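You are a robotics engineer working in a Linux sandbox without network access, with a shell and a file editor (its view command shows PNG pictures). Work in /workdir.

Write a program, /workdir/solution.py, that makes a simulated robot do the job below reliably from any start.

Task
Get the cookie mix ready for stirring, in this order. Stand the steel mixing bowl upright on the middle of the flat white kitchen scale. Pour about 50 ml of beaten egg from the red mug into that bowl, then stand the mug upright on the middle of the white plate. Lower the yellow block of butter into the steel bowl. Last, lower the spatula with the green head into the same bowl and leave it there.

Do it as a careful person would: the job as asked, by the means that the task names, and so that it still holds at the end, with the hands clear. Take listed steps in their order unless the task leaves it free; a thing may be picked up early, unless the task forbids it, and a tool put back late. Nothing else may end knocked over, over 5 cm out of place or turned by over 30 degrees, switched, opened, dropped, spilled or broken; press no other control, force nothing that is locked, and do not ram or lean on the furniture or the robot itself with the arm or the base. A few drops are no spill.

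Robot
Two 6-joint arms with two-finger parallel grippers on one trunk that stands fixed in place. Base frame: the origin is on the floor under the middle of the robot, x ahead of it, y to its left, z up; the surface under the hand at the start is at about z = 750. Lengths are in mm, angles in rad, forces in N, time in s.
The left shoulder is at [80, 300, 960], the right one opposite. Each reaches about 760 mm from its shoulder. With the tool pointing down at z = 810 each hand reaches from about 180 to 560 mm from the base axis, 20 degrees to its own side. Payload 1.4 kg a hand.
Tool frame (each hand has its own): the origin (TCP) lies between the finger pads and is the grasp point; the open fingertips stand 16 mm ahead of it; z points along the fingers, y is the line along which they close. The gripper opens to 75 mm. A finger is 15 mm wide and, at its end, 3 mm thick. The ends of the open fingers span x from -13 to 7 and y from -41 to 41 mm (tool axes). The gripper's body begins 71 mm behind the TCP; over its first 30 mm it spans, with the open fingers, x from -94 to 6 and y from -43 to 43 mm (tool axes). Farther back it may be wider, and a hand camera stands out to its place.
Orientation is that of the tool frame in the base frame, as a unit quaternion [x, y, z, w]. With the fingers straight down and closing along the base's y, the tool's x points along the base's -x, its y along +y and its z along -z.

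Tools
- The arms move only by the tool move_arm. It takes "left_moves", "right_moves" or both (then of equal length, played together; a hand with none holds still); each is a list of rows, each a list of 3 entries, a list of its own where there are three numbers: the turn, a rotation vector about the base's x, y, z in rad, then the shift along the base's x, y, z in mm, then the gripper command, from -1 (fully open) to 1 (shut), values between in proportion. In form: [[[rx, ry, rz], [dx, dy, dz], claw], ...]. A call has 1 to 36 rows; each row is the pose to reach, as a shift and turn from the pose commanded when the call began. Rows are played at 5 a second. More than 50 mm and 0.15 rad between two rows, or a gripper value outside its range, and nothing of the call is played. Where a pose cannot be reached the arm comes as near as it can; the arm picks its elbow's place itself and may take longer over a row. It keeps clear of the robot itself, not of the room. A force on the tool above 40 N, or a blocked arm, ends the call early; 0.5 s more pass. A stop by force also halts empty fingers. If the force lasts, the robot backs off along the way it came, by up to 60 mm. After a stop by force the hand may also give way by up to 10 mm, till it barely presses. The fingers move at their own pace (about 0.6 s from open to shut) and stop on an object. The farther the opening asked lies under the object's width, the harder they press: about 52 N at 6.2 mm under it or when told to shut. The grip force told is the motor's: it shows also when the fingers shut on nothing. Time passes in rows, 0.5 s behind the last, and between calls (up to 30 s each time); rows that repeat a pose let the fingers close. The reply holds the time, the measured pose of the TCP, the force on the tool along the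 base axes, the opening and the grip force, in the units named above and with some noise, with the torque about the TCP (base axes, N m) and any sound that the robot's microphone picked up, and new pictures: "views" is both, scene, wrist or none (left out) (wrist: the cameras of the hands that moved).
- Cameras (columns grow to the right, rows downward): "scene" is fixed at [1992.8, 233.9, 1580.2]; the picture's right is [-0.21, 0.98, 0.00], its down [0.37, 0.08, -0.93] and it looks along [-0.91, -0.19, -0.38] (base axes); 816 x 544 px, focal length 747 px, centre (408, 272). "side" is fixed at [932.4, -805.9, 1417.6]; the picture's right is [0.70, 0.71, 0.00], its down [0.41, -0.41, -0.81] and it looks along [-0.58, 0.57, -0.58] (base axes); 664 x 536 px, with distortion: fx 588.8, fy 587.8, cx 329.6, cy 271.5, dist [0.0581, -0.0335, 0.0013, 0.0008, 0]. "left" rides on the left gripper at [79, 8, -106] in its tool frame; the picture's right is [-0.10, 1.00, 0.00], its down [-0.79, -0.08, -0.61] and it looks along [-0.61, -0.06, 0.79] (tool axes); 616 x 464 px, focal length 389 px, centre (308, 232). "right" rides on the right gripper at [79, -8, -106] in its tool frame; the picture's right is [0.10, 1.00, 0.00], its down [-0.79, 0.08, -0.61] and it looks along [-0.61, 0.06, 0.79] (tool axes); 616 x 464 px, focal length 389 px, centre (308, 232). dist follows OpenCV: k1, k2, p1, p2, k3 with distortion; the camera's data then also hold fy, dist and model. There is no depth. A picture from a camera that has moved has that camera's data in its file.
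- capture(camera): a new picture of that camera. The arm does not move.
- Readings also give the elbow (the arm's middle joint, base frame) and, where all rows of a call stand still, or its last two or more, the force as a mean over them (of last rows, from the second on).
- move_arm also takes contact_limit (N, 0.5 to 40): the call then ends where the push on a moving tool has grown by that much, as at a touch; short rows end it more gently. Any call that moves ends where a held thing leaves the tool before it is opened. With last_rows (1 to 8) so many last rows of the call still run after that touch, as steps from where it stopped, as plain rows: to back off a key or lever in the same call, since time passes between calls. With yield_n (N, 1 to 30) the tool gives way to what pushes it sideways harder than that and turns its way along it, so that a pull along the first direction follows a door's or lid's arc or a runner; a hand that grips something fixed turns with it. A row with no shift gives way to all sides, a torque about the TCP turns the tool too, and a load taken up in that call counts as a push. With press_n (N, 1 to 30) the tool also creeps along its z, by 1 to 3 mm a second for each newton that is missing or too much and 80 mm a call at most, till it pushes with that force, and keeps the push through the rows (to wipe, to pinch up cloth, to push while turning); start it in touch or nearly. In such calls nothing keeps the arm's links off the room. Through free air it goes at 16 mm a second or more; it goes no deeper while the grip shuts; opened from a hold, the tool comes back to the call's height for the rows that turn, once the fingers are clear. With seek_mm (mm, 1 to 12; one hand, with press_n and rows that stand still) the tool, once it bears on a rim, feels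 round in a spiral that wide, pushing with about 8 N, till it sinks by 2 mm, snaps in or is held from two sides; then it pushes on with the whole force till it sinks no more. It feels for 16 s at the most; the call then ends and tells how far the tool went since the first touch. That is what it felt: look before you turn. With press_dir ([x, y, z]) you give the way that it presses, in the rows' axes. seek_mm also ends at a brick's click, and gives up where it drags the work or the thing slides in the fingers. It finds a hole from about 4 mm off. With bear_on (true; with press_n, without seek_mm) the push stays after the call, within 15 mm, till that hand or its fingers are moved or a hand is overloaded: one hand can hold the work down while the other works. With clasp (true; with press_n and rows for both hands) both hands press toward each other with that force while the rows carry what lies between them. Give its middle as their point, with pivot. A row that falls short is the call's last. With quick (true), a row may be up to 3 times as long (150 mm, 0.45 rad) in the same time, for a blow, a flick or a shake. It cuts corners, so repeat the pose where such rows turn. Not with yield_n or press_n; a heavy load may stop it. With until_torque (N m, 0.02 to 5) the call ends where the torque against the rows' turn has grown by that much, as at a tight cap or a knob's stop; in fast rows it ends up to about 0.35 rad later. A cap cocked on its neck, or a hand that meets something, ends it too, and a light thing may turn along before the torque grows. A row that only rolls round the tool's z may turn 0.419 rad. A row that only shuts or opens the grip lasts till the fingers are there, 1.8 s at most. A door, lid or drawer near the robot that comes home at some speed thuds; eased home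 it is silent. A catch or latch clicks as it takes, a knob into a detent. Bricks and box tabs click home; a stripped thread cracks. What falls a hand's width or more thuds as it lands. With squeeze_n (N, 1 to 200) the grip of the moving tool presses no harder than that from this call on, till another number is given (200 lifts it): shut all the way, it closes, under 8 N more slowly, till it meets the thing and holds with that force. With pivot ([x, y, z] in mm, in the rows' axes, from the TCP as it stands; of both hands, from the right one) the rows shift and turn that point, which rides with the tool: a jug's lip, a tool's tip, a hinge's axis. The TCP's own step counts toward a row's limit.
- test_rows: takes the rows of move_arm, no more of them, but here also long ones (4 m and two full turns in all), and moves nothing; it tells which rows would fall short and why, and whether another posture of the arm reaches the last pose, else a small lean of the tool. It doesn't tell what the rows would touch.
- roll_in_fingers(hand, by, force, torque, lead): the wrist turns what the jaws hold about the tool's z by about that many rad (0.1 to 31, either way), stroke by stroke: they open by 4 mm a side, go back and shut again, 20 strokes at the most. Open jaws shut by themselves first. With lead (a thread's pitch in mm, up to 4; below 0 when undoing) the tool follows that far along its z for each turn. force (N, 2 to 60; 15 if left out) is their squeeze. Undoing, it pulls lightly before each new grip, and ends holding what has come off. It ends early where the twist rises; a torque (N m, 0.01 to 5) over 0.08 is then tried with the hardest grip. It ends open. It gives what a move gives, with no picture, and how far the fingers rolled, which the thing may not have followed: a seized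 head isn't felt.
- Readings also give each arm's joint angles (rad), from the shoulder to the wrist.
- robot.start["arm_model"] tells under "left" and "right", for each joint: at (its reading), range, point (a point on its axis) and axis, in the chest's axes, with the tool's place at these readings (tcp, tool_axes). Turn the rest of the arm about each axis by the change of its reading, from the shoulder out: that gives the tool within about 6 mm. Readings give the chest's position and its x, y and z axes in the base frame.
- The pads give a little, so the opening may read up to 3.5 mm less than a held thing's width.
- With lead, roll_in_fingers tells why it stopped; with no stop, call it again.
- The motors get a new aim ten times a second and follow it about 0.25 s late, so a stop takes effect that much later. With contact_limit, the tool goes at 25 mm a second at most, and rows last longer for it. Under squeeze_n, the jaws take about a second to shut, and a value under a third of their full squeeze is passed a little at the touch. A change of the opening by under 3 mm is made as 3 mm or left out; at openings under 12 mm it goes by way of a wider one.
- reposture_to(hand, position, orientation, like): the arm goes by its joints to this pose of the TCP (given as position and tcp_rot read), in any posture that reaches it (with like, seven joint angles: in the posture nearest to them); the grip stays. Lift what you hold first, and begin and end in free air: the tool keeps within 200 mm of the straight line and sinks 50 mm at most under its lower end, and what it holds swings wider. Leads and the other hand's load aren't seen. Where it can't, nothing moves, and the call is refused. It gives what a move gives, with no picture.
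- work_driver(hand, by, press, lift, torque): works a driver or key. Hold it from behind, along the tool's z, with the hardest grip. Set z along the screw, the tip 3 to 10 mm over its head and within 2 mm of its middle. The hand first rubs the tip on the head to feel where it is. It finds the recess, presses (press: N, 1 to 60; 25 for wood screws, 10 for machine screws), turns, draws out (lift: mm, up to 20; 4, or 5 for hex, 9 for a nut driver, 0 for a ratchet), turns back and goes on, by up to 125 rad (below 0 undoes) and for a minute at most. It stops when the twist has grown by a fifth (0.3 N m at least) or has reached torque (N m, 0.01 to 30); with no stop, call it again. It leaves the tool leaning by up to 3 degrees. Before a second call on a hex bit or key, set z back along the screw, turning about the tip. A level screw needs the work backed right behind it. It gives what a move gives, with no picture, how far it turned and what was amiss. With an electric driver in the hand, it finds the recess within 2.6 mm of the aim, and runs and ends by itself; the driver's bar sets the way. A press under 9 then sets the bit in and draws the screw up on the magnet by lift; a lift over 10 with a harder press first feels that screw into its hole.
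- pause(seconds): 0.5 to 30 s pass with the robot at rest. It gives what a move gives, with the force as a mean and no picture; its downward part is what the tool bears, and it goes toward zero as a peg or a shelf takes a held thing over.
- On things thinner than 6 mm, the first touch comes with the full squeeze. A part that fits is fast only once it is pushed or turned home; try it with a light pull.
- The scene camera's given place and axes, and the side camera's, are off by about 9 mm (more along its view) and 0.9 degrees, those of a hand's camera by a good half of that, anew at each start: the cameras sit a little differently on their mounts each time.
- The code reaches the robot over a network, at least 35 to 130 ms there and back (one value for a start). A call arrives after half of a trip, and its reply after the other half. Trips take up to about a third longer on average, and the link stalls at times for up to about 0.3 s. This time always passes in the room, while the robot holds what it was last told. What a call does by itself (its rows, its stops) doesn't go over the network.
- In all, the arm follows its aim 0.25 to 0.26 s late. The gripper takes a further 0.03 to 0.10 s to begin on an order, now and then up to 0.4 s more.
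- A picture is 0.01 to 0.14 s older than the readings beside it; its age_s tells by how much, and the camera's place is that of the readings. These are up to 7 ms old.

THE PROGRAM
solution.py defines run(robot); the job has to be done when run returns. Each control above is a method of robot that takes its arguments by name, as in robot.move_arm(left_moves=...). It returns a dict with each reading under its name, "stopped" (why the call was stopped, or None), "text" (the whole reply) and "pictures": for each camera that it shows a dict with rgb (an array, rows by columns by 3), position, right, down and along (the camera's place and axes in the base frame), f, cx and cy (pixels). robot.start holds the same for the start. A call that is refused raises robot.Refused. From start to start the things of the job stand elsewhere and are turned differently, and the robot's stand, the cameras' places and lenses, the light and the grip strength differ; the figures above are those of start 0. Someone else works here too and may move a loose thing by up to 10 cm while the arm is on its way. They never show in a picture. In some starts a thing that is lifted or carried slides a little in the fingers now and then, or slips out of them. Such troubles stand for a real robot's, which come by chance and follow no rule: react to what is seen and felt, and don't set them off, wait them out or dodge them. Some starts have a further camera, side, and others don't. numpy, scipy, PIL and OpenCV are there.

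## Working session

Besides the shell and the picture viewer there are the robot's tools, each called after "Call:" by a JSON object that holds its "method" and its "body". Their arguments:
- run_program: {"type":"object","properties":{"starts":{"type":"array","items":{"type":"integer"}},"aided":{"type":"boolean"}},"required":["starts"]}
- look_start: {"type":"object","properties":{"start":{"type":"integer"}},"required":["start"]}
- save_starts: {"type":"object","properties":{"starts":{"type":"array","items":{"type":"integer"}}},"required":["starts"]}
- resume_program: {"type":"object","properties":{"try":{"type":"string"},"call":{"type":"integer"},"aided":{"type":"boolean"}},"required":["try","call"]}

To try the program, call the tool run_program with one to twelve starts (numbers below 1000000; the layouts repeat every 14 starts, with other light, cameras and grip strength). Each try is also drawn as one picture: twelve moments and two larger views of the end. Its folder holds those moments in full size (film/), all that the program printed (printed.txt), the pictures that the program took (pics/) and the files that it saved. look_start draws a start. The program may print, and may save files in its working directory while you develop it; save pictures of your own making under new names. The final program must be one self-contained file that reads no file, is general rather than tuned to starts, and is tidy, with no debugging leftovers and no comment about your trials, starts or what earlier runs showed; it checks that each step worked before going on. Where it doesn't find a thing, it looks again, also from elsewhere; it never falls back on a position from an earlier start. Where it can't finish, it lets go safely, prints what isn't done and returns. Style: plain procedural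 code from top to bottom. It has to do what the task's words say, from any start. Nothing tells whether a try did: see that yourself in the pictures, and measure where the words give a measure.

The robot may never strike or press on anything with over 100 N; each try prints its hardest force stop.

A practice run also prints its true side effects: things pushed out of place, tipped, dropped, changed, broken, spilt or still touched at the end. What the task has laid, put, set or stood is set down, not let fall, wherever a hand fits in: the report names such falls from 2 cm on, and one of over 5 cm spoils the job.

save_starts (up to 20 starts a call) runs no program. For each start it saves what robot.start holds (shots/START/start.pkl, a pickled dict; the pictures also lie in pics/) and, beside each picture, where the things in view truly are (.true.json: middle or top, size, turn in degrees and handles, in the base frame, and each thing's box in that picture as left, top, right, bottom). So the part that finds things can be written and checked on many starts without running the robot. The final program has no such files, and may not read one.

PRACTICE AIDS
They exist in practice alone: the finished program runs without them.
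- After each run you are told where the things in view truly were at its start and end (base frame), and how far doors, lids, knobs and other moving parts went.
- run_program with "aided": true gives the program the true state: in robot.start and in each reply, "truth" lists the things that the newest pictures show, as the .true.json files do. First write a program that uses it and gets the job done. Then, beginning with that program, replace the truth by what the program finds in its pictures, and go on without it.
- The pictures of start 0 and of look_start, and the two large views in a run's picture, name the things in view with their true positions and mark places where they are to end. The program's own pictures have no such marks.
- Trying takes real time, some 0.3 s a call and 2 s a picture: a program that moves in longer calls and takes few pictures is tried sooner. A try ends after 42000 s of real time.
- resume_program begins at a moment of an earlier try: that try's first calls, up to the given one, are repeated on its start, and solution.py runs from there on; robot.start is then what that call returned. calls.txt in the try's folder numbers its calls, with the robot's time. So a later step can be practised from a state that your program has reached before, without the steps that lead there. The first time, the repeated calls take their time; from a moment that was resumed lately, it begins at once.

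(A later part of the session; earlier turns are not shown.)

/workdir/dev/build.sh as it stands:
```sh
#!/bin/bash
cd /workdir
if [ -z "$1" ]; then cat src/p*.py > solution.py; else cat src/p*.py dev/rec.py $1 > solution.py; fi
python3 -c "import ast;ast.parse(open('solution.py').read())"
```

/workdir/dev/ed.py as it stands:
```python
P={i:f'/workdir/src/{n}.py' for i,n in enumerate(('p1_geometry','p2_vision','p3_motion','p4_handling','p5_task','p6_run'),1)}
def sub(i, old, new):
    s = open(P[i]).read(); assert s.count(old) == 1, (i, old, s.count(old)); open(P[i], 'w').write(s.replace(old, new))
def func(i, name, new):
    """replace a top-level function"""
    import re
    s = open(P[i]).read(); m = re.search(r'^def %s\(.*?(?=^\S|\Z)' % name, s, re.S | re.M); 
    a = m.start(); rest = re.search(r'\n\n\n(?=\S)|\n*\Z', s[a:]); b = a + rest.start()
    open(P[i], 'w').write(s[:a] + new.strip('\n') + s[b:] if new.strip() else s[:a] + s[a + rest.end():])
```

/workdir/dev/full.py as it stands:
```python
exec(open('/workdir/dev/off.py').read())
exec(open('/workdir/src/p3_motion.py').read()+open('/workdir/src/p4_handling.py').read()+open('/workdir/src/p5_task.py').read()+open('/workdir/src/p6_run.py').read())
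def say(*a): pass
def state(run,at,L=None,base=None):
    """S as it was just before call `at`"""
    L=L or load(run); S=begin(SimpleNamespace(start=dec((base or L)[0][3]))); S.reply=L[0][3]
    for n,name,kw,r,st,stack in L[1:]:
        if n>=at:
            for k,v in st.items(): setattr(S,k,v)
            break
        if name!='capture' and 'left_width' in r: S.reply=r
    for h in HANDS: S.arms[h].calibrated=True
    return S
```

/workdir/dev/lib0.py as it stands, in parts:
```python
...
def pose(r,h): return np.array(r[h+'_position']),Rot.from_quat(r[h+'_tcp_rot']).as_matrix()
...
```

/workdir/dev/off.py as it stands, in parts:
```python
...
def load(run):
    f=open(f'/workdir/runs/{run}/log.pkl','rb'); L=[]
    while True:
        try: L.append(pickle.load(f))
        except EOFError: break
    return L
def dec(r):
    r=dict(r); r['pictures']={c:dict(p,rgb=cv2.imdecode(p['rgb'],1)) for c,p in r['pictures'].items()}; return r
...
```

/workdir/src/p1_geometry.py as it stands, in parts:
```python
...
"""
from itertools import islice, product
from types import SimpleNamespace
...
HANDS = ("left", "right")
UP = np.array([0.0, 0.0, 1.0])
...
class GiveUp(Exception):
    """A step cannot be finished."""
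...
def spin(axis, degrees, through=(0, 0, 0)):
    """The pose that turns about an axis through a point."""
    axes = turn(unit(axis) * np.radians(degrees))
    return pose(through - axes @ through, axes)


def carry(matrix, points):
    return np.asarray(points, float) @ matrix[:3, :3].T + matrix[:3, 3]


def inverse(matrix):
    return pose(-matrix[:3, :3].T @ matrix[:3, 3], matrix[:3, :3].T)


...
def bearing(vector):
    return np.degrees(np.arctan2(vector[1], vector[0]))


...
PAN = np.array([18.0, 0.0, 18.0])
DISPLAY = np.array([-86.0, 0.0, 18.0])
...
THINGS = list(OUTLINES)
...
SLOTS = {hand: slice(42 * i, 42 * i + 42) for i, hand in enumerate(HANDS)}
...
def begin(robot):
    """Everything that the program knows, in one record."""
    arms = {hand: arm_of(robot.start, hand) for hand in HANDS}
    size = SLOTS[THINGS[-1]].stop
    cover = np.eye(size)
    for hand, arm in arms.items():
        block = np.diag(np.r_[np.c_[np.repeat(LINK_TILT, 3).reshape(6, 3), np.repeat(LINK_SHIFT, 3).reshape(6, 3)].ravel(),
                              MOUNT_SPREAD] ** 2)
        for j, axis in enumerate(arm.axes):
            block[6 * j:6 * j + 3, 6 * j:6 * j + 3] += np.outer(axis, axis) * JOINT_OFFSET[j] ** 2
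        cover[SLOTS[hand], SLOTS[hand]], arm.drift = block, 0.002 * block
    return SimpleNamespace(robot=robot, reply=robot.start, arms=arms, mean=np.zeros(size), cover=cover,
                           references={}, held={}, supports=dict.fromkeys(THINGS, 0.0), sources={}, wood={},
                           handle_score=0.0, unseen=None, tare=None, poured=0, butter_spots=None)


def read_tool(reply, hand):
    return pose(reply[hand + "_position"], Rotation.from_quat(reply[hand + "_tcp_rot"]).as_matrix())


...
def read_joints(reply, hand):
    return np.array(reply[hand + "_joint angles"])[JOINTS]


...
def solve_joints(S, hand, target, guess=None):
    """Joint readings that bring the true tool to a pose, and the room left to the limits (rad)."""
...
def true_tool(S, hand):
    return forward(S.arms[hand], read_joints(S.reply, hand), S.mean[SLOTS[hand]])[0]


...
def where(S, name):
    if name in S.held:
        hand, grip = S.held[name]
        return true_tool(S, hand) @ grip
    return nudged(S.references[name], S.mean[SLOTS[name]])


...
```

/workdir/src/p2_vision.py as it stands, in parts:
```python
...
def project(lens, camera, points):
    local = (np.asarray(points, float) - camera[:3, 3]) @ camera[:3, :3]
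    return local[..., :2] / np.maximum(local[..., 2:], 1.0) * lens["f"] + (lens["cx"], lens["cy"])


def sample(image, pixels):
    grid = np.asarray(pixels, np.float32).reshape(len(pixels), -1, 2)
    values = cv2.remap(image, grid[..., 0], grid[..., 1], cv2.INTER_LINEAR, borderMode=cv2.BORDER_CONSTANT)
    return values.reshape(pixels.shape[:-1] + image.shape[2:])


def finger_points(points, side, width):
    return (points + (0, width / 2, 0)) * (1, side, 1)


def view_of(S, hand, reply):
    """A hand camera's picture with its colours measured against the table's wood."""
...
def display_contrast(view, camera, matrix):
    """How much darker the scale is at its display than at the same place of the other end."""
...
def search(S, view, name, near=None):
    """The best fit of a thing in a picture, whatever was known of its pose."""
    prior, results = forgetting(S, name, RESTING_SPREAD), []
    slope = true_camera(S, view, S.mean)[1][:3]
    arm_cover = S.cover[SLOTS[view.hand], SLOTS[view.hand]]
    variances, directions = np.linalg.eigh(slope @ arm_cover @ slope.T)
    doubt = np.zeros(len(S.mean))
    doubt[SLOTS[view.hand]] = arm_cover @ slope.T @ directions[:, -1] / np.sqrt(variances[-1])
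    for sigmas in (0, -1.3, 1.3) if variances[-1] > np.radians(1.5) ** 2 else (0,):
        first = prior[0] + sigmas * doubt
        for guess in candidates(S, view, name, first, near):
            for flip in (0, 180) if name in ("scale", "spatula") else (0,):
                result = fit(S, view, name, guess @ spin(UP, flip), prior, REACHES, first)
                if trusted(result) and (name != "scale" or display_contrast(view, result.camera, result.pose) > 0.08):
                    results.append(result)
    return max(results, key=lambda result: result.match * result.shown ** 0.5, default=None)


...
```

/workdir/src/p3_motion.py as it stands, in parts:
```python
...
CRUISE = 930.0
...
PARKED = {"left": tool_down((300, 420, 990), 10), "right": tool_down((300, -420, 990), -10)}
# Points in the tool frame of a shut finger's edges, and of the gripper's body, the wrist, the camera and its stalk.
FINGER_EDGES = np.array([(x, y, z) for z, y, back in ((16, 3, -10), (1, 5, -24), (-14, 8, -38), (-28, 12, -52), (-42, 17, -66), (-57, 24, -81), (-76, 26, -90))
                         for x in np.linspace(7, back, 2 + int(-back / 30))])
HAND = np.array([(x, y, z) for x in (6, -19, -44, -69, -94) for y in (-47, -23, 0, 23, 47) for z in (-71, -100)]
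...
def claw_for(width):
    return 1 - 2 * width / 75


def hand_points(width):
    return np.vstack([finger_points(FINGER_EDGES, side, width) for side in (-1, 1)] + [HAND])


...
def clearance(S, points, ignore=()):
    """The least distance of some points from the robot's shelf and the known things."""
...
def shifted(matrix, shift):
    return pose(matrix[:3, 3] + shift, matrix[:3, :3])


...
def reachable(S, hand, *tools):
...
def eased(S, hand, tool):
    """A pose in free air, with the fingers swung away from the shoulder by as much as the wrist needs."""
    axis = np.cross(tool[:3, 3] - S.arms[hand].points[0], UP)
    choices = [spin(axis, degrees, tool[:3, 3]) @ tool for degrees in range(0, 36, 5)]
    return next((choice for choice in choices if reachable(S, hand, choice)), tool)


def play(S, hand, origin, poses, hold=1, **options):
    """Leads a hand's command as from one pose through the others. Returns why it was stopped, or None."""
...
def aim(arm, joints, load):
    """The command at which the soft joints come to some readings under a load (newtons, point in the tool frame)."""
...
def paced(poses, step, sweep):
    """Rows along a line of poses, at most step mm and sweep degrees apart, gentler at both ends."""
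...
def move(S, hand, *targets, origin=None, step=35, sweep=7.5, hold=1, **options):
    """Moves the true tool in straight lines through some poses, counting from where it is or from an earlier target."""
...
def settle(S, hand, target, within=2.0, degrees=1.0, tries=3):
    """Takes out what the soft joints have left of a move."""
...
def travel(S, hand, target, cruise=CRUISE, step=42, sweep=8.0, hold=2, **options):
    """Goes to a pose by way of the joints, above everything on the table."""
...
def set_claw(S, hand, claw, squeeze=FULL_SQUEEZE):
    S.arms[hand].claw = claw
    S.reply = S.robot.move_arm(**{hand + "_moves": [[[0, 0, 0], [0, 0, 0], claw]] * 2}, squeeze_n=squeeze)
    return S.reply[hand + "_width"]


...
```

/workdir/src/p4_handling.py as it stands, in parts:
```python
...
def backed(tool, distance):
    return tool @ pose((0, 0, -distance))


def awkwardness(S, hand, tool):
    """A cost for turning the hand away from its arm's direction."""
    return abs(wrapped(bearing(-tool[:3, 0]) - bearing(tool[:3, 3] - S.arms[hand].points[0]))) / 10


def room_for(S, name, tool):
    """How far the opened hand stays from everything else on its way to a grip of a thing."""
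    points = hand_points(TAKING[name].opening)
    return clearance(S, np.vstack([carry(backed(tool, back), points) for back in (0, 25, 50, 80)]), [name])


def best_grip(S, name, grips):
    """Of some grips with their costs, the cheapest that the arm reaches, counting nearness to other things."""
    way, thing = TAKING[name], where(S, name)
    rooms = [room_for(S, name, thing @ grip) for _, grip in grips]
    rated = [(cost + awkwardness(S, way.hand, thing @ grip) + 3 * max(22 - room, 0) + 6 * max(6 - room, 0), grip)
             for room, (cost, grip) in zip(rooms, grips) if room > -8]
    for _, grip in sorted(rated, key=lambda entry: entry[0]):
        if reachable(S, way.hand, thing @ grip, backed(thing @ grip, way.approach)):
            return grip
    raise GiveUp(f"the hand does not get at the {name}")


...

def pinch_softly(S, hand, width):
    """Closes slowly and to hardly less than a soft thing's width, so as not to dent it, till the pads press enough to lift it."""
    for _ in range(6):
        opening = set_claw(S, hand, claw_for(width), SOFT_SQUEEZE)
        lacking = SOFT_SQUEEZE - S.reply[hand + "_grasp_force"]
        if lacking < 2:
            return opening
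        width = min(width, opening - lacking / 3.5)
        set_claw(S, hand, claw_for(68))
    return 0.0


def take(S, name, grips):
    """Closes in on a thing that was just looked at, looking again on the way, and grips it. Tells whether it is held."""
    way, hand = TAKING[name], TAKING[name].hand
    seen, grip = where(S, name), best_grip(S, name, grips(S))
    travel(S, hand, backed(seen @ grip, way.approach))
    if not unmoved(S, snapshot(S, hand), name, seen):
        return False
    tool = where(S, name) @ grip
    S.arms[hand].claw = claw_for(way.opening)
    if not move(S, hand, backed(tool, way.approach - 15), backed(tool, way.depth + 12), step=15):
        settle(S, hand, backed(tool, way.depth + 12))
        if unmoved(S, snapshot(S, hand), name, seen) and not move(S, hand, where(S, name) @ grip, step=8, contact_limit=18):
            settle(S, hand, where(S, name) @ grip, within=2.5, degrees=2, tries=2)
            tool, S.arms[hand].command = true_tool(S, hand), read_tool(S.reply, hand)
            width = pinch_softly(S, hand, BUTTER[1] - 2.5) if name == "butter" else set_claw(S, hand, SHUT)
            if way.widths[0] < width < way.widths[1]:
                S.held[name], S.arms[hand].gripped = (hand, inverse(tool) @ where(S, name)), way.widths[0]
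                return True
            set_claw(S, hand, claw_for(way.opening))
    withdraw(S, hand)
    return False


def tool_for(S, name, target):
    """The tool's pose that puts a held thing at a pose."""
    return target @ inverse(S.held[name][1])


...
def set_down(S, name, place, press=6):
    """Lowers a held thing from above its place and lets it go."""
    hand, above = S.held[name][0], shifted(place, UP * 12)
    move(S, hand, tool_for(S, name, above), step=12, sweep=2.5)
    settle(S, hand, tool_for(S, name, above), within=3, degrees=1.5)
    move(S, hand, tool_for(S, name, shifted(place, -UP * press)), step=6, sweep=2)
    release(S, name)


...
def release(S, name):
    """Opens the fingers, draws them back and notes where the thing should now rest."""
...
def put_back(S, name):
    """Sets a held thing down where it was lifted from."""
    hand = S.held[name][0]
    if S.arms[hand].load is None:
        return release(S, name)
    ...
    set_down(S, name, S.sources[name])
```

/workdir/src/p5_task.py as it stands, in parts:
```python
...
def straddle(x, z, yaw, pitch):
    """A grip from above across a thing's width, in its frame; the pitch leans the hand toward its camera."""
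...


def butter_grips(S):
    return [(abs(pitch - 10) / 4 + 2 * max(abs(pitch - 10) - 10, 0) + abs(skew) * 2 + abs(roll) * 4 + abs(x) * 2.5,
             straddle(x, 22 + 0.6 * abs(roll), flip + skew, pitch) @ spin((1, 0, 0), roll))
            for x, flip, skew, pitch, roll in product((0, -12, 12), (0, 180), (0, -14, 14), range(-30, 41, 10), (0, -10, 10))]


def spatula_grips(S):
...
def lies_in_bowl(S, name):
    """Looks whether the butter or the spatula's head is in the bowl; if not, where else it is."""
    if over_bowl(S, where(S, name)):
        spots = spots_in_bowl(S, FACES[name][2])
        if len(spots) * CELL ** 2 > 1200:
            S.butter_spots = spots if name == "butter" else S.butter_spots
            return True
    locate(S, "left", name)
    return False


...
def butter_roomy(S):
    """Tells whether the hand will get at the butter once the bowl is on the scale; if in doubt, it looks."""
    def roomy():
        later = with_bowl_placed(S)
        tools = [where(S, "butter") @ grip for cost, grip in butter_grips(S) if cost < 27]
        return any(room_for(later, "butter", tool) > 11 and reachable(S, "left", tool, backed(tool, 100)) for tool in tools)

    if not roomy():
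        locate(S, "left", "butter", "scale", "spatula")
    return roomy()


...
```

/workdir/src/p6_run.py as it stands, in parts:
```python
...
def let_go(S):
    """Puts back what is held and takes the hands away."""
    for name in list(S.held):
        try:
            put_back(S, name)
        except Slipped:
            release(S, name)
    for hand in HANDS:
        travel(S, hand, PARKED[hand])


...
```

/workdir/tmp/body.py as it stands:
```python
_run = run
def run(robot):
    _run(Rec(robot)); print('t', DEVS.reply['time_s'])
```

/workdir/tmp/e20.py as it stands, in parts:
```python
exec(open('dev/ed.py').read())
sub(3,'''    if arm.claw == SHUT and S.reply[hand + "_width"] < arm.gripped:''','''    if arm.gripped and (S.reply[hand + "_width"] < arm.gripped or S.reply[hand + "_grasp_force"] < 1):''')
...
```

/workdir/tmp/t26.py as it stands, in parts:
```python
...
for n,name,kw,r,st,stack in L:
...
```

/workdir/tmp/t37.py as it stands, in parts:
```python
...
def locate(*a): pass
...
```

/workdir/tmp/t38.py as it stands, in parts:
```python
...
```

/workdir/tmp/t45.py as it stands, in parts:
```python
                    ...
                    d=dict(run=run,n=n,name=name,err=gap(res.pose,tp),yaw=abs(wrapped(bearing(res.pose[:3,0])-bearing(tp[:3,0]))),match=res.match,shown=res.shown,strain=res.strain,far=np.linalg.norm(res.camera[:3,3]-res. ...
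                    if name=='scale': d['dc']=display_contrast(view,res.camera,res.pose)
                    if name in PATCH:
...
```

View /workdir/tmp/m.png

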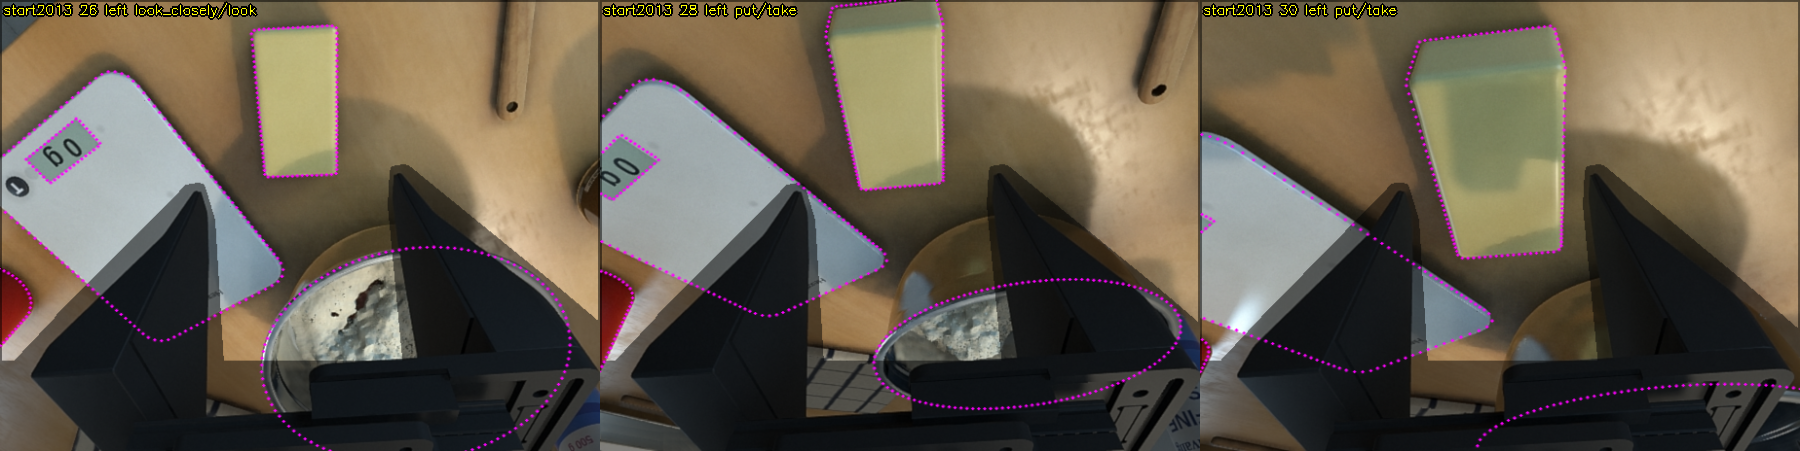

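```bash
cd /workdir && cat > tmp/t47.py <<'EOF'
exec(open('/workdir/dev/full.py').read())
for run,ns in (('026_start2013',(30,32,33,34,35)),('015_start25',(57,58,59)),('015_start23',())):
    L=load(run)
    if not ns:
        n=[n for n,name,kw,r,st,stack in L if kw.get('squeeze_n')==5][0]; ns=(n,)
    for n in ns:
        S=state(run,n,L); tool=true_tool(S,'left'); w=S.reply['left_width']; B=where(S,'butter'); g=inverse(B)@tool
        pts=carry(tool,hand_points(w)); y=g[:3,1]*np.sign(g[1,1])
        cl={o:round(clearance(S,pts,[x for x in THINGS if x!=o]),1) for o in ('scale','bowl','butter')}
        tips=[carry(inverse(where(S,'scale'))@tool,finger_points(FINGER_EDGES[:2],s,w)).round().tolist() for s in(-1,1)]
        print(run[4:],n,'grip',g[:3,3].round(),'skew %.0f roll %.0f'%(np.degrees(y[0]),np.degrees(y[2])),'pitch %.0f'%np.degrees(np.arccos(-g[2,2])),cl,'tips in scale frame',min(tips,key=lambda t:t[0][1]),S.reply['left_contact_force'])
    sc=inverse(where(S,'scale'))@where(S,'butter'); print('  butter in scale frame',sc[:3,3].round(),round(bearing(sc[:3,0])))
S=state('026_start2013',27); B=where(S,'butter'); R=[]
for c,g in butter_grips(S):
    t=B@g; room=room_for(S,'butter',t)
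    if room>2:
        y=g[:3,1]*np.sign(g[1,1]); R.append((round(c+awkwardness(S,'left',t)+3*max(22-room,0)+6*max(6-room,0)),round(room,1),c,g[:3,3].round().tolist(),'skew %.0f roll %.0f'%(np.degrees(y[0]),np.degrees(y[2])),'zdir',g[:3,2].round(2).tolist(),reachable(S,'left',t,backed(t,100))))
for r in sorted(R)[:14]: print(*r)
EOF
python3 tmp/t47.py
```

```text
start2013 30 grip [ 8. -1. 62.] skew 0 roll 0 pitch 10 {'scale': np.float64(33.5), 'bowl': np.float64(31.0), 'butter': np.float64(14.9)} tips in scale frame [[-45.0, 148.0, 46.0], [-31.0, 139.0, 49.0]] [0.7, 0.0, 2.8]
start2013 32 grip [-2. -2. 32.] skew -0 roll -1 pitch 11 {'scale': np.float64(38.6), 'bowl': np.float64(8.1), 'butter': np.float64(8.8)} tips in scale frame [[-35.0, 145.0, 14.0], [-21.0, 136.0, 17.0]] [-6.6, 2.0, 10.4]
start2013 33 grip [-13.  -4.  28.] skew -1 roll -2 pitch 13 {'scale': np.float64(42.4), 'bowl': np.float64(2.4), 'butter': np.float64(6.6)} tips in scale frame [[-24.0, 141.0, 10.0], [-10.0, 132.0, 14.0]] [-7.9, 2.5, 14.1]
start2013 34 grip [-12.  -5.  28.] skew -0 roll -2 pitch 13 {'scale': np.float64(42.6), 'bowl': np.float64(2.3), 'butter': np.float64(6.6)} tips in scale frame [[-24.0, 141.0, 10.0], [-10.0, 133.0, 14.0]] [-8.8, 2.3, 18.1]
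start2013 35 grip [-19.  -8.  29.] skew -1 roll -2 pitch 14 {'scale': np.float64(49.6), 'bowl': np.float64(4.7), 'butter': np.float64(-6.1)} tips in scale frame [[-12.0, 148.0, 11.0], [2.0, 140.0, 15.0]] [-0.6, 0.5, 0.4]
  butter in scale frame [-15. 175.   0.] 149
start25 57 grip [ 6.  1. 25.] skew 3 roll 10 pitch 22 {'scale': np.float64(30.7), 'bowl': np.float64(20.2), 'butter': np.float64(7.5)} tips in scale frame [[-45.0, 144.0, 15.0], [-31.0, 136.0, 21.0]] [-2.4, 1.3, 1.6]
start25 58 grip [ 1.  0. 27.] skew 3 roll 9 pitch 22 {'scale': np.float64(34.4), 'bowl': np.float64(16.6), 'butter': np.float64(8.2)} tips in scale frame [[-40.0, 142.0, 16.0], [-26.0, 134.0, 22.0]] [-2.7, 1.1, 1.9]
start25 59 grip [ 1.  0. 27.] skew 3 roll 9 pitch 22 {'scale': np.float64(36.5), 'bowl': np.float64(15.7), 'butter': np.float64(36.5)} tips in scale frame [[-33.0, 148.0, 16.0], [-19.0, 140.0, 22.0]] [-0.9, 0.6, 1.9]
  butter in scale frame [-12. 174.   1.] 150
start23 42 grip [-1. -1. 27.] skew 2 roll -10 pitch 14 {'scale': np.float64(29.2), 'bowl': np.float64(20.2), 'butter': np.float64(7.9)} tips in scale frame [[-16.0, 132.0, 17.0], [0.0, 136.0, 20.0]] [-0.4, 0.5, 1.8]
  butter in scale frame [-20. 175.  -0.] 13
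23 21.0 2.5 [0.0, 0.0, 22.0] skew 0 roll 0 zdir [0.0, 0.0, -1.0] False
43 25.2 25.0 [0.0, 0.0, 22.0] skew 0 roll 0 zdir [-0.17, 0.0, -0.98] False
44 7.4 0.0 [0.0, 0.0, 22.0] skew 0 roll -0 zdir [-0.17, 0.0, -0.98] True
46 7.6 2.5 [0.0, 0.0, 22.0] skew 0 roll -0 zdir [-0.34, 0.0, -0.94] True
47 22.0 30.5 [0.0, 0.0, 22.0] skew 14 roll 0 zdir [0.0, 0.0, -1.0] False
50 21.0 30.5 [0.0, 0.0, 22.0] skew -14 roll 0 zdir [0.0, 0.0, -1.0] False
52 14.8 30.0 [12.0, 0.0, 22.0] skew 0 roll -0 zdir [-0.17, 0.0, -0.98] True
53 21.1 32.5 [-12.0, 0.0, 22.0] skew 0 roll 0 zdir [0.0, 0.0, -1.0] False
53 21.1 32.5 [12.0, 0.0, 22.0] skew 0 roll 0 zdir [0.0, 0.0, -1.0] False
57 12.8 28.0 [0.0, 0.0, 22.0] skew -14 roll -0 zdir [-0.17, -0.04, -0.98] True
59 16.7 42.5 [0.0, 0.0, 28.0] skew 3 roll 9 zdir [-0.34, 0.17, -0.93] True
60 22.0 42.5 [0.0, 0.0, 28.0] skew 0 roll 10 zdir [0.0, 0.17, -0.98] False
60 29.1 42.5 [0.0, 0.0, 28.0] skew 0 roll -10 zdir [0.0, -0.17, -0.98] False
61 12.6 30.5 [0.0, 0.0, 22.0] skew 14 roll -0 zdir [-0.33, 0.08, -0.94] True
```

```bash
cd /workdir && cat > tmp/t48.py <<'EOF'
exec(open('/workdir/dev/full.py').read())
R={}
for d in sorted(sum([glob.glob(f'/workdir/runs/{p}*') for p in('013','015','016','026')],[])):
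    run=os.path.basename(d); L=load(run); prev=None
    for i,(n,name,kw,r,st,stack) in enumerate(L):
        if name!='move_arm': continue
        if 'contact_limit' in kw and 'take' in stack:
            h='left' if 'left_moves' in kw else 'right'; T=read_tool(r,h); row=kw[h+'_moves'][-1]
            short=(np.array(prev[h+'_position'])+row[1]-r[h+'_position'])@T[:3,2]
            F,F0=np.array(r[h+'_contact_force']),np.array(prev[h+'_contact_force'])
            k={42:'bowl',32:'mug',72:'butter',65:'spatula'}.get(round(r[h+'_width']),'other')
            last=[x for x in L[i:i+4] if 'settle' in x[5]]; Fs=np.array(last[-1][3][h+'_contact_force']) if last else F
            R.setdefault(k,[]).append((round(short,1),round(-F@T[:3,2],1),round(np.linalg.norm(F-F0),1),round(-Fs@T[:3,2],1),len(last),run))
        prev=r
for k,v in R.items():
    a=np.array([x[:5] for x in v]); print(k,len(v),'short/push/change/push after settle/settles: median',np.median(a,0),'min',a.min(0))
    for c in (0,1,2,3): print('   top',c,*[f'{x[c]}({x[5][:3]}_{x[5][9:]})' for x in sorted(v,key=lambda x:-x[c])[:4]])
EOF
python3 tmp/t48.py
```

```text
bowl 26 short/push/change/push after settle/settles: median [0.25 1.7  1.75 1.6  0.  ] min [-2.2  0.8  0.3 -0.2  0. ]
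   top 0 7.7(026_2009) 4.0(015_20) 2.9(026_2005) 2.1(026_2013)
   top 1 2.6(013_8) 2.5(015_20) 2.3(013_0) 2.3(016_1016)
   top 2 5.1(026_2003) 4.9(026_2009) 3.6(026_2012) 3.3(013_1)
   top 3 2.6(013_8) 2.3(013_0) 2.3(016_1016) 2.2(016_1008)
mug 25 short/push/change/push after settle/settles: median [0.6 1.7 1.9 1.5 0. ] min [-1.1  0.9  0.7 -0.5  0. ]
   top 0 5.8(013_2) 4.1(013_1) 2.5(013_8) 2.5(016_1013)
   top 1 3.3(015_18) 3.0(016_1007) 3.0(026_2009) 2.1(015_25)
   top 2 3.3(015_23) 2.9(013_5) 2.9(015_18) 2.7(016_1007)
   top 3 3.3(015_18) 3.0(026_2009) 2.1(015_25) 1.9(016_1006)
other 8 short/push/change/push after settle/settles: median [0.75 2.25 1.35 2.   0.  ] min [-0.1 -1.8  0.4 -1.8  0. ]
   top 0 14.3(013_1) 5.1(015_18) 2.8(013_11) 0.9(013_1)
   top 1 8.9(013_11) 2.8(013_1) 2.4(015_18) 2.3(013_0)
   top 2 7.9(013_11) 4.7(015_18) 4.4(013_1) 1.7(013_8)
   top 3 8.7(013_11) 2.8(013_1) 2.3(013_0) 2.2(016_1001)
spatula 23 short/push/change/push after settle/settles: median [0.6 2.6 1.7 2.3 0. ] min [-1.3  0.8  0.6  0.2  0. ]
   top 0 8.0(026_2009) 2.5(016_1001) 2.5(016_1013) 1.8(013_1)
   top 1 4.7(016_1013) 4.5(026_2005) 3.8(015_20) 3.4(013_1)
   top 2 7.3(026_2009) 4.3(016_1013) 3.4(016_1007) 3.1(015_20)
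   top 3 9.5(016_1013) 4.5(026_2005) 3.8(015_20) 3.4(015_15)
butter 25 short/push/change/push after settle/settles: median [-0.1  1.7  1.5  1.7  0. ] min [-1.6  0.6  0.6  0.6  0. ]
   top 0 9.3(026_2013) 6.5(015_15) 3.6(015_23) 2.3(016_1004)
   top 1 11.7(026_2013) 2.6(026_2003) 2.5(016_1007) 2.4(015_25)
   top 2 10.7(026_2013) 4.0(015_23) 3.4(015_15) 3.2(015_25)
   top 3 19.6(026_2013) 3.0(015_23) 2.7(015_25) 2.6(026_2003)
```

```bash
cd /workdir && python3 tmp/t38.py 026_start2003 bowl | cut -c1-120 | tail -14; python3 tmp/t26.py 026_start2003 bowl | cut -c1-150; grep -n "TRUE bowl" runs/026_start20*/out.txt | cut -c1-120 | grep -v 2011; grep -B3 -A6 "BOWL NOT SEEN" runs/026_start2012/out.txt | cut -c1-140
```

```text
55 move put/take true [623. 202. 802.] tilt 1 yaw -86.0 | est-true [-14.  -3.   2.] tilt 1 yaw -2
57 capt deliver_bowl/carry_bowl true [623. 202. 801.] tilt 1 yaw -86.0 | est-true [-8.  5.  3.] tilt 1 yaw -2
58 move lift/move true [613. 205. 810.] tilt 5 yaw -85.0 | est-true [-4.  2.  7.] tilt 4 yaw -1
59 capt carry_bowl/hover true [613. 205. 810.] tilt 5 yaw -85.0 | est-true [-11.   7.   0.] tilt 5 yaw 1
60 move hover/move true [631. 208. 840.] tilt 0 yaw -84.0 | est-true [-11.   4.   1.] tilt 0 yaw 1
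61 capt carry_bowl/hover true [631. 208. 840.] tilt 0 yaw -84.0 | est-true [-11.   7.   1.] tilt 0 yaw 3
62 move hover/move true [629. 201. 839.] tilt 1 yaw -84.0 | est-true [-11.   7.   0.] tilt 0 yaw 3
63 capt carry_bowl/hover true [629. 201. 839.] tilt 1 yaw -84.0 | est-true [-11.   6.   1.] tilt 0 yaw 2
66 capt deliver_bowl/carry_bowl true [629. 201. 839.] tilt 1 yaw -84.0 | est-true [-11.   4.   2.] tilt 0 yaw 2
67 move carry_bowl/move true [451.  51. 841.] tilt 1 yaw -107.0 | est-true [-12.   6.  -0.] tilt 0 yaw -21
68 capt carry_bowl/hover true [451.  51. 841.] tilt 1 yaw -107.0 | est-true [-8.  8. -3.] tilt 0 yaw -19
70 move set_down/move true [446.  51. 834.] tilt 1 yaw -107.0 | est-true [-8.  7. -2.] tilt 0 yaw -19
71 move set_down/move true [448.  50. 828.] tilt 2 yaw -107.0 | est-true [-8.  7. -3.] tilt 1 yaw -19
36 time_s: 57.5 | left_position: [401.7, 201.3, 773.8] | left_tcp_rot: [-0.057, 0.992, -0.007, 0.113] | left_contact_force: [0.2, 0.8, 1.1] | left_mea
bowl between 54 and 55 [620. 200. 801.] -> [623. 202. 802.] -86.0 1 put/take/set_claw
209 time_s: 285.4 | left_position: [363.8, 269.3, 775.9] | left_tcp_rot: [-0.052, 0.992, -0.002, 0.114] | left_contact_force: [0.1, -0.2, 1.5] | left_
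runs/026_start2003/out.txt:58:   TRUE bowl [629.0, 201.0, 839.0] yaw -84.0 tilt 1 [786.0, 892.0]
runs/026_start2003/out.txt:62:   TRUE bowl [451.0, 51.0, 841.0] yaw -107.0 tilt 1 [789.0, 893.0]
runs/026_start2003/out.txt:71:   TRUE bowl [439.0, 54.0, 819.0] yaw -107.0 tilt 0 [768.0, 869.0]
runs/026_start2005/out.txt:35:   TRUE bowl [576.0, 200.0, 839.0] yaw -85.0 tilt 1 [787.0, 892.0]
runs/026_start2005/out.txt:43:   TRUE bowl [395.0, 48.0, 839.0] yaw -111.0 tilt 0 [788.0, 890.0]
runs/026_start2005/out.txt:52:   TRUE bowl [395.0, 47.0, 819.0] yaw -111.0 tilt 0 [768.0, 869.0]
runs/026_start2009/out.txt:40:   TRUE bowl [631.0, 244.0, 837.0] yaw -83.0 tilt 0 [786.0, 888.0]
runs/026_start2009/out.txt:46:   TRUE bowl [445.0, 99.0, 840.0] yaw -104.0 tilt 1 [788.0, 892.0]
runs/026_start2009/out.txt:56:   TRUE bowl [448.0, 96.0, 819.0] yaw -104.0 tilt 0 [768.0, 869.0]
runs/026_start2012/out.txt:36:   TRUE bowl [581.0, 199.0, 839.0] yaw -83.0 tilt 1 [787.0, 891.0]
runs/026_start2012/out.txt:42:   TRUE bowl [396.0, 48.0, 842.0] yaw -108.0 tilt 0 [791.0, 893.0]
runs/026_start2012/out.txt:52:   TRUE bowl [394.0, 47.0, 819.0] yaw -108.0 tilt 0 [768.0, 869.0]
runs/026_start2013/out.txt:57:   TRUE bowl [543.0, 137.0, 838.0] yaw -83.0 tilt 1 [786.0, 890.0]
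runs/026_start2013/out.txt:61:   TRUE bowl [344.0, -3.0, 841.0] yaw -111.0 tilt 0 [789.0, 893.0]
runs/026_start2013/out.txt:71:   TRUE bowl [346.0, -5.0, 819.0] yaw -112.0 tilt 0 [768.0, 869.0]
  #212 lower_in/lift/move l 6 t 274.1 [302.7, 445.7, 792.5] F [-0.3, 0.8, -3.3] w 15.4 56.3 
  #213 <lambda>/lower_in/travel l 14 t 277.9 [418.4, 348.0, 976.3] F [-7.3, 0.9, -2.4] w 15.4 56.1 
  #214 <lambda>/lower_in/travel l 16 t 281.7 [472.9, 47.4, 946.0] F [6.0, -3.9, 1.2] w 15.4 56.1 
   BOWL NOT SEEN
  #216 look_closely/look/travel l 9 t 284.4 [330.9, 114.2, 1040.5] F [3.5, -1.9, 1.2] w 15.4 55.9 
  #218 <lambda>/lower_in/travel l 12 t 287.9 [463.9, 43.8, 950.7] F [2.3, -1.1, 2.0] w 15.4 55.9 
   bowl [-0.1  0.1 -0. ] place [15.8 36.3 60.1] 140.0 21.9
  #220 lower_in/set_down/move l 9 t 290.4 [467.5, 42.9, 878.2] F [1.2, -2.2, -0.7] w 15.4 56.0 
  #221 set_down/settle/move l 2 t 291.4 [468.2, 44.2, 878.3] F [2.8, -2.7, -0.4] w 15.4 56.2 
  #222 set_down/settle/move l 2 t 292.4 [467.2, 45.3, 879.3] F [3.8, -2.6, -0.5] w 15.4 56.4 
```

```bash
cd /workdir && cat > tmp/e21.py <<'EOF'
exec(open('dev/ed.py').read())
func(2,'share','')
func(2,'display_contrast','''def looks_like_scale(view, result):
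    """Tells whether a fitted scale has a plain pan, and a display that is darker than the top beside it."""
    def shown(image, points):
        pixels = project(view.lens, result.camera, carry(result.pose, points))
        return sample(image, pixels)[sample(view.free, pixels) > 0.99]

    patch = np.array([(x, y, 0) for x in (-7, 0, 7) for y in range(-24, 25, 6)])
    display, beside = (shown(view.logs, patch + DISPLAY + (x, 0, 0)) @ (1.0, -1.0, 0.5) for x in (0, 26))
    slopes = shown(np.hypot(*np.gradient(view.channels["blue"])), PAN + list(product(range(-72, 73, 4), range(-72, 73, 4), [0])))
    say('   scale like', float(result.match) * 100, (slopes > 0.04).mean() * 100 if len(slopes) else None)
    return (min(len(display), len(beside), len(slopes)) > 10 and result.match > 0.7
            and np.median(beside) - np.median(display) > 0.08 and (slopes > 0.04).mean() < 0.2)''')
sub(2,'''(name != "scale" or display_contrast(view, result.camera, result.pose) > 0.08)''','''(name != "scale" or looks_like_scale(view, result))''')
sub(3,'''FINGER_EDGES = np.array([(x, y, z) for z, y, back in ((16, 3, -10), (1, 5, -24), (-14, 8, -38), (-28, 12, -52), (-42, 17, -66), (-57, 24, -81), (-76, 26, -90))
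                         for x in np.linspace(7, back, 2 + int(-back / 30))])''','''FINGER_EDGES = np.array([(x, np.interp(z, (-76, -57, -28, 16), (26, 24, 12, 3)), z) for z in np.linspace(-76, 16, 13)
                         for x in np.linspace(7, np.interp(z, (-76, -57, 16), (-90, -81, -10)), 3 + int(-z / 25))])''')
func(3,'travel','''def travel(S, hand, target, cruise=CRUISE, step=42, sweep=8.0):
    """Goes to a pose by way of the joints, above everything on the table."""
    arm = S.arms[hand]
    S.cover[SLOTS[hand], SLOTS[hand]] += arm.drift
    for _ in range(3):
        over = [eased(S, hand, shifted(p, UP * (cruise - p[2, 3]))) if p[2, 3] < cruise else p for p in (true_tool(S, hand), target)]
        first = solve_joints(S, hand, over[0], read_joints(S.reply, hand))[0]
        last = solve_joints(S, hand, over[1])[0]
        poses = [aim(arm, read_joints(S.reply, hand), arm.borne)]
        for part in np.linspace(0, 1, 13):
            way = aim(arm, first + part * (last - first), arm.load)
            poses.append(shifted(way, UP * max(cruise - 15 - way[2, 3], 0)))
        poses.append(aim(arm, solve_joints(S, hand, target, last)[0], arm.load))
        arm.borne = arm.load
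        if not play(S, hand, poses[0], paced(poses, step, sweep), hold=2):
            return
        cruise += 30
    raise GiveUp(f"the {hand} arm is held up")''')
sub(1,'''handle_score=0.0, unseen=None,''','''handle_score=0.0, unseen=None, wariness=0,''')
sub(4,'''    rated = [(cost + awkwardness(S, way.hand, thing @ grip) + 3 * max(22 - room, 0) + 6 * max(6 - room, 0), grip)
''','''    wanted = 13 + 6 * S.wariness
    rated = [(cost + awkwardness(S, way.hand, thing @ grip) + 3 * max(22 - room, 0) + 8 * max(wanted - room, 0), grip)
''')
sub(4,'''def pinch_softly(''','''def close_in(S, hand, tool):
    """Moves the last stretch to a grip. Tells whether nothing was in the way; if something was, later grips keep more room."""
    stopped = move(S, hand, tool, step=8, contact_limit=12 + S.wariness)
    if stopped or -np.dot(S.reply[hand + "_contact_force"], tool[:3, 2]) > 7 + S.wariness:
        say('   OBSTRUCTED')
        S.wariness += 1
        return False
    settle(S, hand, tool, within=2.5, degrees=2, tries=2)
    return True


def pinch_softly(''')
sub(4,'''and not move(S, hand, where(S, name) @ grip, step=8, contact_limit=18):
            settle(S, hand, where(S, name) @ grip, within=2.5, degrees=2, tries=2)
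''','''and close_in(S, hand, where(S, name) @ grip):
''')
sub(4,'''    move(S, hand, tool_for(S, name, shifted(place, -UP * press)), step=6, sweep=2)
    release''','''    for _ in range(2 if name in ("bowl", "mug") else 1):
        if where(S, name)[2, 3] > place[2, 3] + 1.5:
            move(S, hand, tool_for(S, name, shifted(place, -UP * press)), step=6, sweep=2)
    release''')
func(5,'butter_grips','''def butter_grips(S):
    """Square across its middle if there is room, since the light grip holds no torque."""
    return [(abs(pitch - 10) / 4 + 2 * max(abs(pitch - 10) - 10, 0) + 4 * abs(skew) + 4 * abs(roll) + 7 * abs(x) + 3 * higher,
             straddle(x, 22 + max(higher, 0.6 * abs(roll)), flip + skew, pitch) @ spin((1, 0, 0), roll))
            for (x, skew), flip, pitch, (roll, higher) in product(((0, 0), (0, -7), (0, 7), (-10, 0), (10, 0)), (0, 180), range(-30, 41, 10),
                                                                  ((0, 0), (0, 5), (-10, 0), (10, 0), (-17, 0), (17, 0)))]''')
sub(5,'''    locate(S, "left", name)
    return False''','''    locate(S, "left", name, "bowl")
    return False''')
sub(5,'''locate(S, "left", "butter", "scale", "spatula")''','''locate(S, "left", "butter", "scale", "bowl", "spatula")''')
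sub(6,'''    for name in list(S.held):
        try:
            put_back(S, name)
        except Slipped:
            release(S, name)
    for hand in HANDS:
        travel(S, hand, PARKED[hand])''','''    for name in list(S.held):
        try:
            put_back(S, name)
        except (Slipped, GiveUp):
            release(S, name)
    for hand in HANDS:
        with suppress(GiveUp):
            travel(S, hand, PARKED[hand])''')
sub(1,'from itertools import','from contextlib import suppress\nfrom itertools import')
EOF
python3 tmp/e21.py && dev/build.sh tmp/body.py && grep -n "travel(.*hold\|travel(.*squeeze" src/*.py; cat tmp/t37.py; cat > tmp/t49.py <<'EOF'
exec(open('/workdir/dev/full.py').read())
def say(*a):
    if 'scale' in a[0]: print('     ',*[np.round(x) if isinstance(x,float) else x for x in a])
print(len(FINGER_EDGES))
for run,ns in (('026_start2011',(5,7,9,45,20)),('016_start1001',(9,)),('016_start1006',(7,))):
    L=load(run)
    for n in ns:
        S=state(run,n,L); S.arms['right'].calibrated=n>7; r=dec(L[n][3]); h=L[n][2]['camera']
        res=search(S,view_of(S,h,r),'scale'); print(run,n,None if res is None else (res.pose[:3,3].round(),round(bearing(res.pose[:3,0]))))
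EOF
python3 tmp/t49.py
```

```text
exec(open('/workdir/dev/full.py').read())
import json
S0=state('012_start8',197)
def locate(*a): pass
def lift(S,n,h): S.sources[n]=where0
def set_down(S,n,p,k): global got; got=p
for k in range(14):
    tr=json.load(open(glob.glob(f'/workdir/shots/{k}/pics/*scene.true.json')[0])); tr=tr if isinstance(tr,list) else tr['things']
    S=S0; S.held={}; S.mean[:]=0; S.references={n:truepose(tr,n) for n in THINGS}
    t0=time.time(); ok=butter_roomy(S); out=[k,ok,round(time.time()-t0,1)]
    if not ok:
        where0=where(S,'butter'); g=best_grip(S,'butter',butter_grips(S)); out+=['first room',round(room_for(S,'butter',where0@g))]
        S.held={'butter':('left',inverse(g))}; t0=time.time(); shift_butter(S); S.held={}; S.references['butter']=got
        out+=['shift',(got-where0)[:2,3].round(),round(wrapped(bearing(got[:3,0])-bearing(where0[:3,0]))),round(time.time()-t0,1),butter_roomy(S)]
    later=with_bowl_placed(S); t0=time.time(); g=best_grip(later,'butter',butter_grips(S))
    out+=['| room',round(room_for(later,'butter',where(S,'butter')@g)),'x',g[0,3],'yaw',round(bearing(-g[:3,0])),'pitch',round(np.degrees(np.arcsin(-g[2,0]))),'roll',round(np.degrees(np.arcsin(g[2,1]))),round(time.time()-t0,1)]
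    g=best_grip(later,'mug',mug_grips(S)); out+=['| mug room',round(room_for(later,'mug',where(S,'mug')@g))]
    print(*out)
51
         scale like 68.0 42.0
         scale like 70.0 34.0
         scale like 68.0 42.0
026_start2011 5 None
026_start2011 7 None
         scale like 68.0 36.0
         scale like 65.0 30.0
         scale like 72.0 37.0
         scale like 86.0 33.0
         scale like 68.0 36.0
         scale like 65.0 29.0
         scale like 60.0 33.0
         scale like 68.0 36.0
         scale like 65.0 30.0
         scale like 72.0 37.0
         scale like 86.0 33.0
026_start2011 9 None
         scale like 61.0 32.0
         scale like 67.0 37.0
         scale like 70.0 29.0
         scale like 60.0 38.0
         scale like 64.0 31.0
026_start2011 45 None
         scale like 100.0 1.0
         scale like 71.0 4.0
         scale like 100.0 1.0
         scale like 71.0 4.0
         scale like 100.0 1.0
         scale like 71.0 4.0
026_start2011 20 (array([334.,  53., 750.]), 1)
016_start1001 9 None
         scale like 90.0 2.0
         scale like 78.0 8.0
         scale like 90.0 2.0
         scale like 78.0 8.0
         scale like 90.0 2.0
         scale like 78.0 8.0
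016_start1006 7 (array([386.,  40., 750.]), -1)
```

```bash
cd /workdir && export OMP_NUM_THREADS=1 OPENBLAS_NUM_THREADS=1; python3 - <<'EOF'
s=open('tmp/t37.py').read()
s=s.replace("out+=['first room',round(room_for(S,'butter',where0@g))]","out+=['first room',round(room_for(S,'butter',where0@g)),g[:3,3].round(),g[:3,1].round(2)]").replace("'x',g[0,3],","'at',g[:3,3].round(),")
open('tmp/t37.py','w').write(s)
EOF
python3 tmp/t37.py
```

```text
0 True 0.1 | room 20 at [ 0.  0. 22.] yaw 0 pitch -10 roll 0 0.4 | mug room 24
1 False 0.2 first room 18 [ 0.  0. 22.] [0. 1. 0.] shift [38. 65.] 0 0.6 True | room 37 at [ 0.  0. 22.] yaw 0 pitch 10 roll 0 0.4 | mug room 79
2 True 0.1 | room 12 at [ 0.  0. 22.] yaw 180 pitch 10 roll 0 0.4 | mug room 48
3 True 0.1 | room 20 at [ 0.  0. 22.] yaw 7 pitch 10 roll 0 0.4 | mug room 51
4 True 0.1 | room 25 at [ 0.  0. 28.] yaw 180 pitch 10 roll -10 0.4 | mug room 45
5 True 0.1 | room 26 at [ 0.  0. 22.] yaw 180 pitch 10 roll 0 0.4 | mug room 26
6 True 0.1 | room 16 at [ 0.  0. 22.] yaw 0 pitch 30 roll 0 0.4 | mug room 36
7 True 0.1 | room 19 at [ 0.  0. 22.] yaw 0 pitch 0 roll 0 0.4 | mug room 41
8 True 0.1 | room 24 at [ 0.  0. 22.] yaw 0 pitch -10 roll 0 0.4 | mug room 86
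9 False 0.1 first room 13 [ 0.  0. 27.] [0. 1. 0.] shift [-25.  43.] 45 0.6 True | room 34 at [ 0.  0. 22.] yaw 0 pitch 10 roll 0 0.4 | mug room 24
10 True 0.1 | room 20 at [ 0.  0. 22.] yaw 0 pitch -10 roll 0 0.4 | mug room 35
11 False 0.1 first room 13 [ 0.  0. 22.] [-0. -1.  0.] shift [-25.  43.] -30 0.6 True | room 29 at [ 0.  0. 22.] yaw 180 pitch 10 roll 0 0.4 | mug room 65
12 True 0.1 | room 24 at [ 0.  0. 22.] yaw 0 pitch 10 roll 0 0.4 | mug room 21
13 True 0.1 | room 20 at [ 0.  0. 22.] yaw 180 pitch 20 roll 0 0.4 | mug room 74
```

```bash
cd /workdir && cat > tmp/body_g.py <<'EOF'
def run(robot):
    z=[0,0,0]; S=SimpleNamespace(robot=robot,reply=robot.start,arms={'left':SimpleNamespace(claw=0)})
    def tr():
        t=[t for t in robot.capture(camera='left')['truth'] if t['name']=='butter'][0]; return f"{t['centre']} tilt {t['tilt']}"
    def wf(): return f"{S.reply['left_width']:.1f}/{S.reply['left_grasp_force']:.1f}"
    home=np.array(robot.start['left_position'])
    for k in range(9):
        t0=S.reply['time_s']; w=pinch_softly(S,'left',52.5); s=f"{wf()} in {S.reply['time_s']-t0:.0f}s"; c=S.arms['left'].claw
        S.reply=robot.move_arm(left_moves=[[z,[0,0,3*i],c] for i in range(1,11)]+[[z,[0,0,30],c]]*10); s+=f" up {wf()} {tr()} {'STOP' if S.reply['stopped'] else ''}"
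        d=home-S.reply['left_position']+[0,0,-1]
        S.reply=robot.move_arm(left_moves=[[z,(d*i/8).tolist(),c] for i in range(1,9)])
        set_claw(S,'left',claw_for(72))
        d=home-S.reply['left_position']
        S.reply=robot.move_arm(left_moves=[[z,d.tolist(),claw_for(72)]]*2)
        print(s,'| down',tr(),np.round(S.reply['left_position']-home))
EOF
dev/build.sh tmp/body_g.py
```

```text
(no output)
```

Call:
{"method": "resume_program", "body": {"try": "015_start25", "call": 57, "aided": true}}

```text
start 25: the program ran to its end; ended at 163 s after 63 calls; force stops 0; side effects: none; picture: runs/027_start25/film.png
truly, at the start (base frame, mm): steel mixing bowl middle [520.0, 150.0, 801.0], turned -90.0 degrees; kitchen scale pan top [348.0, 0.0, 768.0], turned -90.0 degrees; mug middle [314.0, -207.0, 797.0], turned -69.0 degrees; side plate middle [291.0, -425.0, 761.0], turned -73.0 degrees; butter middle [314.0, 177.0, 768.0], turned 150.0 degrees; silicone spatula middle [288.0, 361.0, 756.0], turned 156.0 degrees; lid middle [520.0, 370.0, 853.0], turned -80.0 degrees; choc spread jar middle [520.0, 370.0, 805.0], turned -80.0 degrees; checked tea towel middle [629.0, -207.0, 752.0], its own corners [[570.0, -395.0, 751.0], [569.0, -394.0, 753.0], [824.0, -235.0, 753.0], [825.0, -236.0, 751.0]], 51% lying open; kitchen scale tare button middle [244.0, -55.0, 769.0], slid to -0.0 (shut 0.0, open 2.0); kitchen scale middle [330.0, 0.0, 759.0], turned -90.0 degrees; wooden spoon middle [630.0, -475.0, 758.0], turned 2.0 degrees; teaspoon middle [300.0, 650.0, 757.0], turned -90.0 degrees; salt drum lid middle [764.0, 255.0, 928.0], turned -65.0 degrees; salt drum middle [764.0, 255.0, 840.0], turned -65.0 degrees; tablespoon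 middle [760.0, -406.0, 754.0], turned -174.0 degrees
truly, at the end (base frame, mm): steel mixing bowl middle [524.0, 149.0, 801.0], turned -91.0 degrees; kitchen scale pan top [348.0, 0.0, 768.0], turned -90.0 degrees; mug middle [314.0, -207.0, 797.0], turned -69.0 degrees; side plate middle [291.0, -425.0, 761.0], turned -73.0 degrees; butter middle [289.0, 188.0, 768.0], turned 147.0 degrees; silicone spatula middle [288.0, 361.0, 756.0], turned 156.0 degrees; kitchen scale middle [330.0, 0.0, 759.0], turned -90.0 degrees; kitchen scale tare button middle [244.0, -55.0, 769.0], slid to -0.0 (shut 0.0, open 2.0); choc spread jar middle [520.0, 370.0, 805.0], turned -80.0 degrees; lid middle [520.0, 370.0, 853.0], turned -80.0 degrees; wooden spoon middle [630.0, -475.0, 758.0], turned 2.0 degrees
truly, parts that move: kitchen scale tare button slides from 0 (shut) to 2 (open) mm: -0 at the start, -0 to -0 on the way, -0 at the end
55.9/6.6 in 2s up 52.2/6.1 [307.0, 180.0, 773.0] tilt 9 STOP | down [306.0, 178.0, 768.0] tilt 0 [-1.  0. -0.]
56.1/6.2 in 2s up 52.4/6.1 [303.0, 181.0, 773.0] tilt 9 STOP | down [302.0, 179.0, 768.0] tilt 0 [ 0. -0. -2.]
57.0/5.4 in 2s up 53.1/4.2 [299.0, 183.0, 780.0] tilt 14  | down [303.0, 179.0, 768.0] tilt 0 [ 6. -1.  6.]
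55.4/6.5 in 2s up 53.3/4.3 [298.0, 183.0, 771.0] tilt 8 STOP | down [298.0, 182.0, 768.0] tilt 0 [ 1. -1. -1.]
57.3/4.9 in 2s up 52.9/4.6 [295.0, 186.0, 773.0] tilt 10 STOP | down [294.0, 184.0, 768.0] tilt 0 [-1.  1. -1.]
56.1/7.3 in 2s up 52.1/7.8 [291.0, 187.0, 774.0] tilt 10 STOP | down [291.0, 185.0, 768.0] tilt 0 [-1. -0. -0.]
57.1/4.7 in 2s up 52.9/4.0 [290.0, 189.0, 774.0] tilt 11 STOP | down [289.0, 186.0, 768.0] tilt 0 [ 0.  0. -1.]
55.9/10.1 in 2s up 51.8/8.6 [288.0, 190.0, 775.0] tilt 11 STOP | down [288.0, 188.0, 768.0] tilt 0 [-1.  0.  3.]
58.0/4.9 in 2s up 52.1/7.9 [289.0, 191.0, 775.0] tilt 11 STOP | down [289.0, 188.0, 768.0] tilt 0 [-1.  0. -2.]
```

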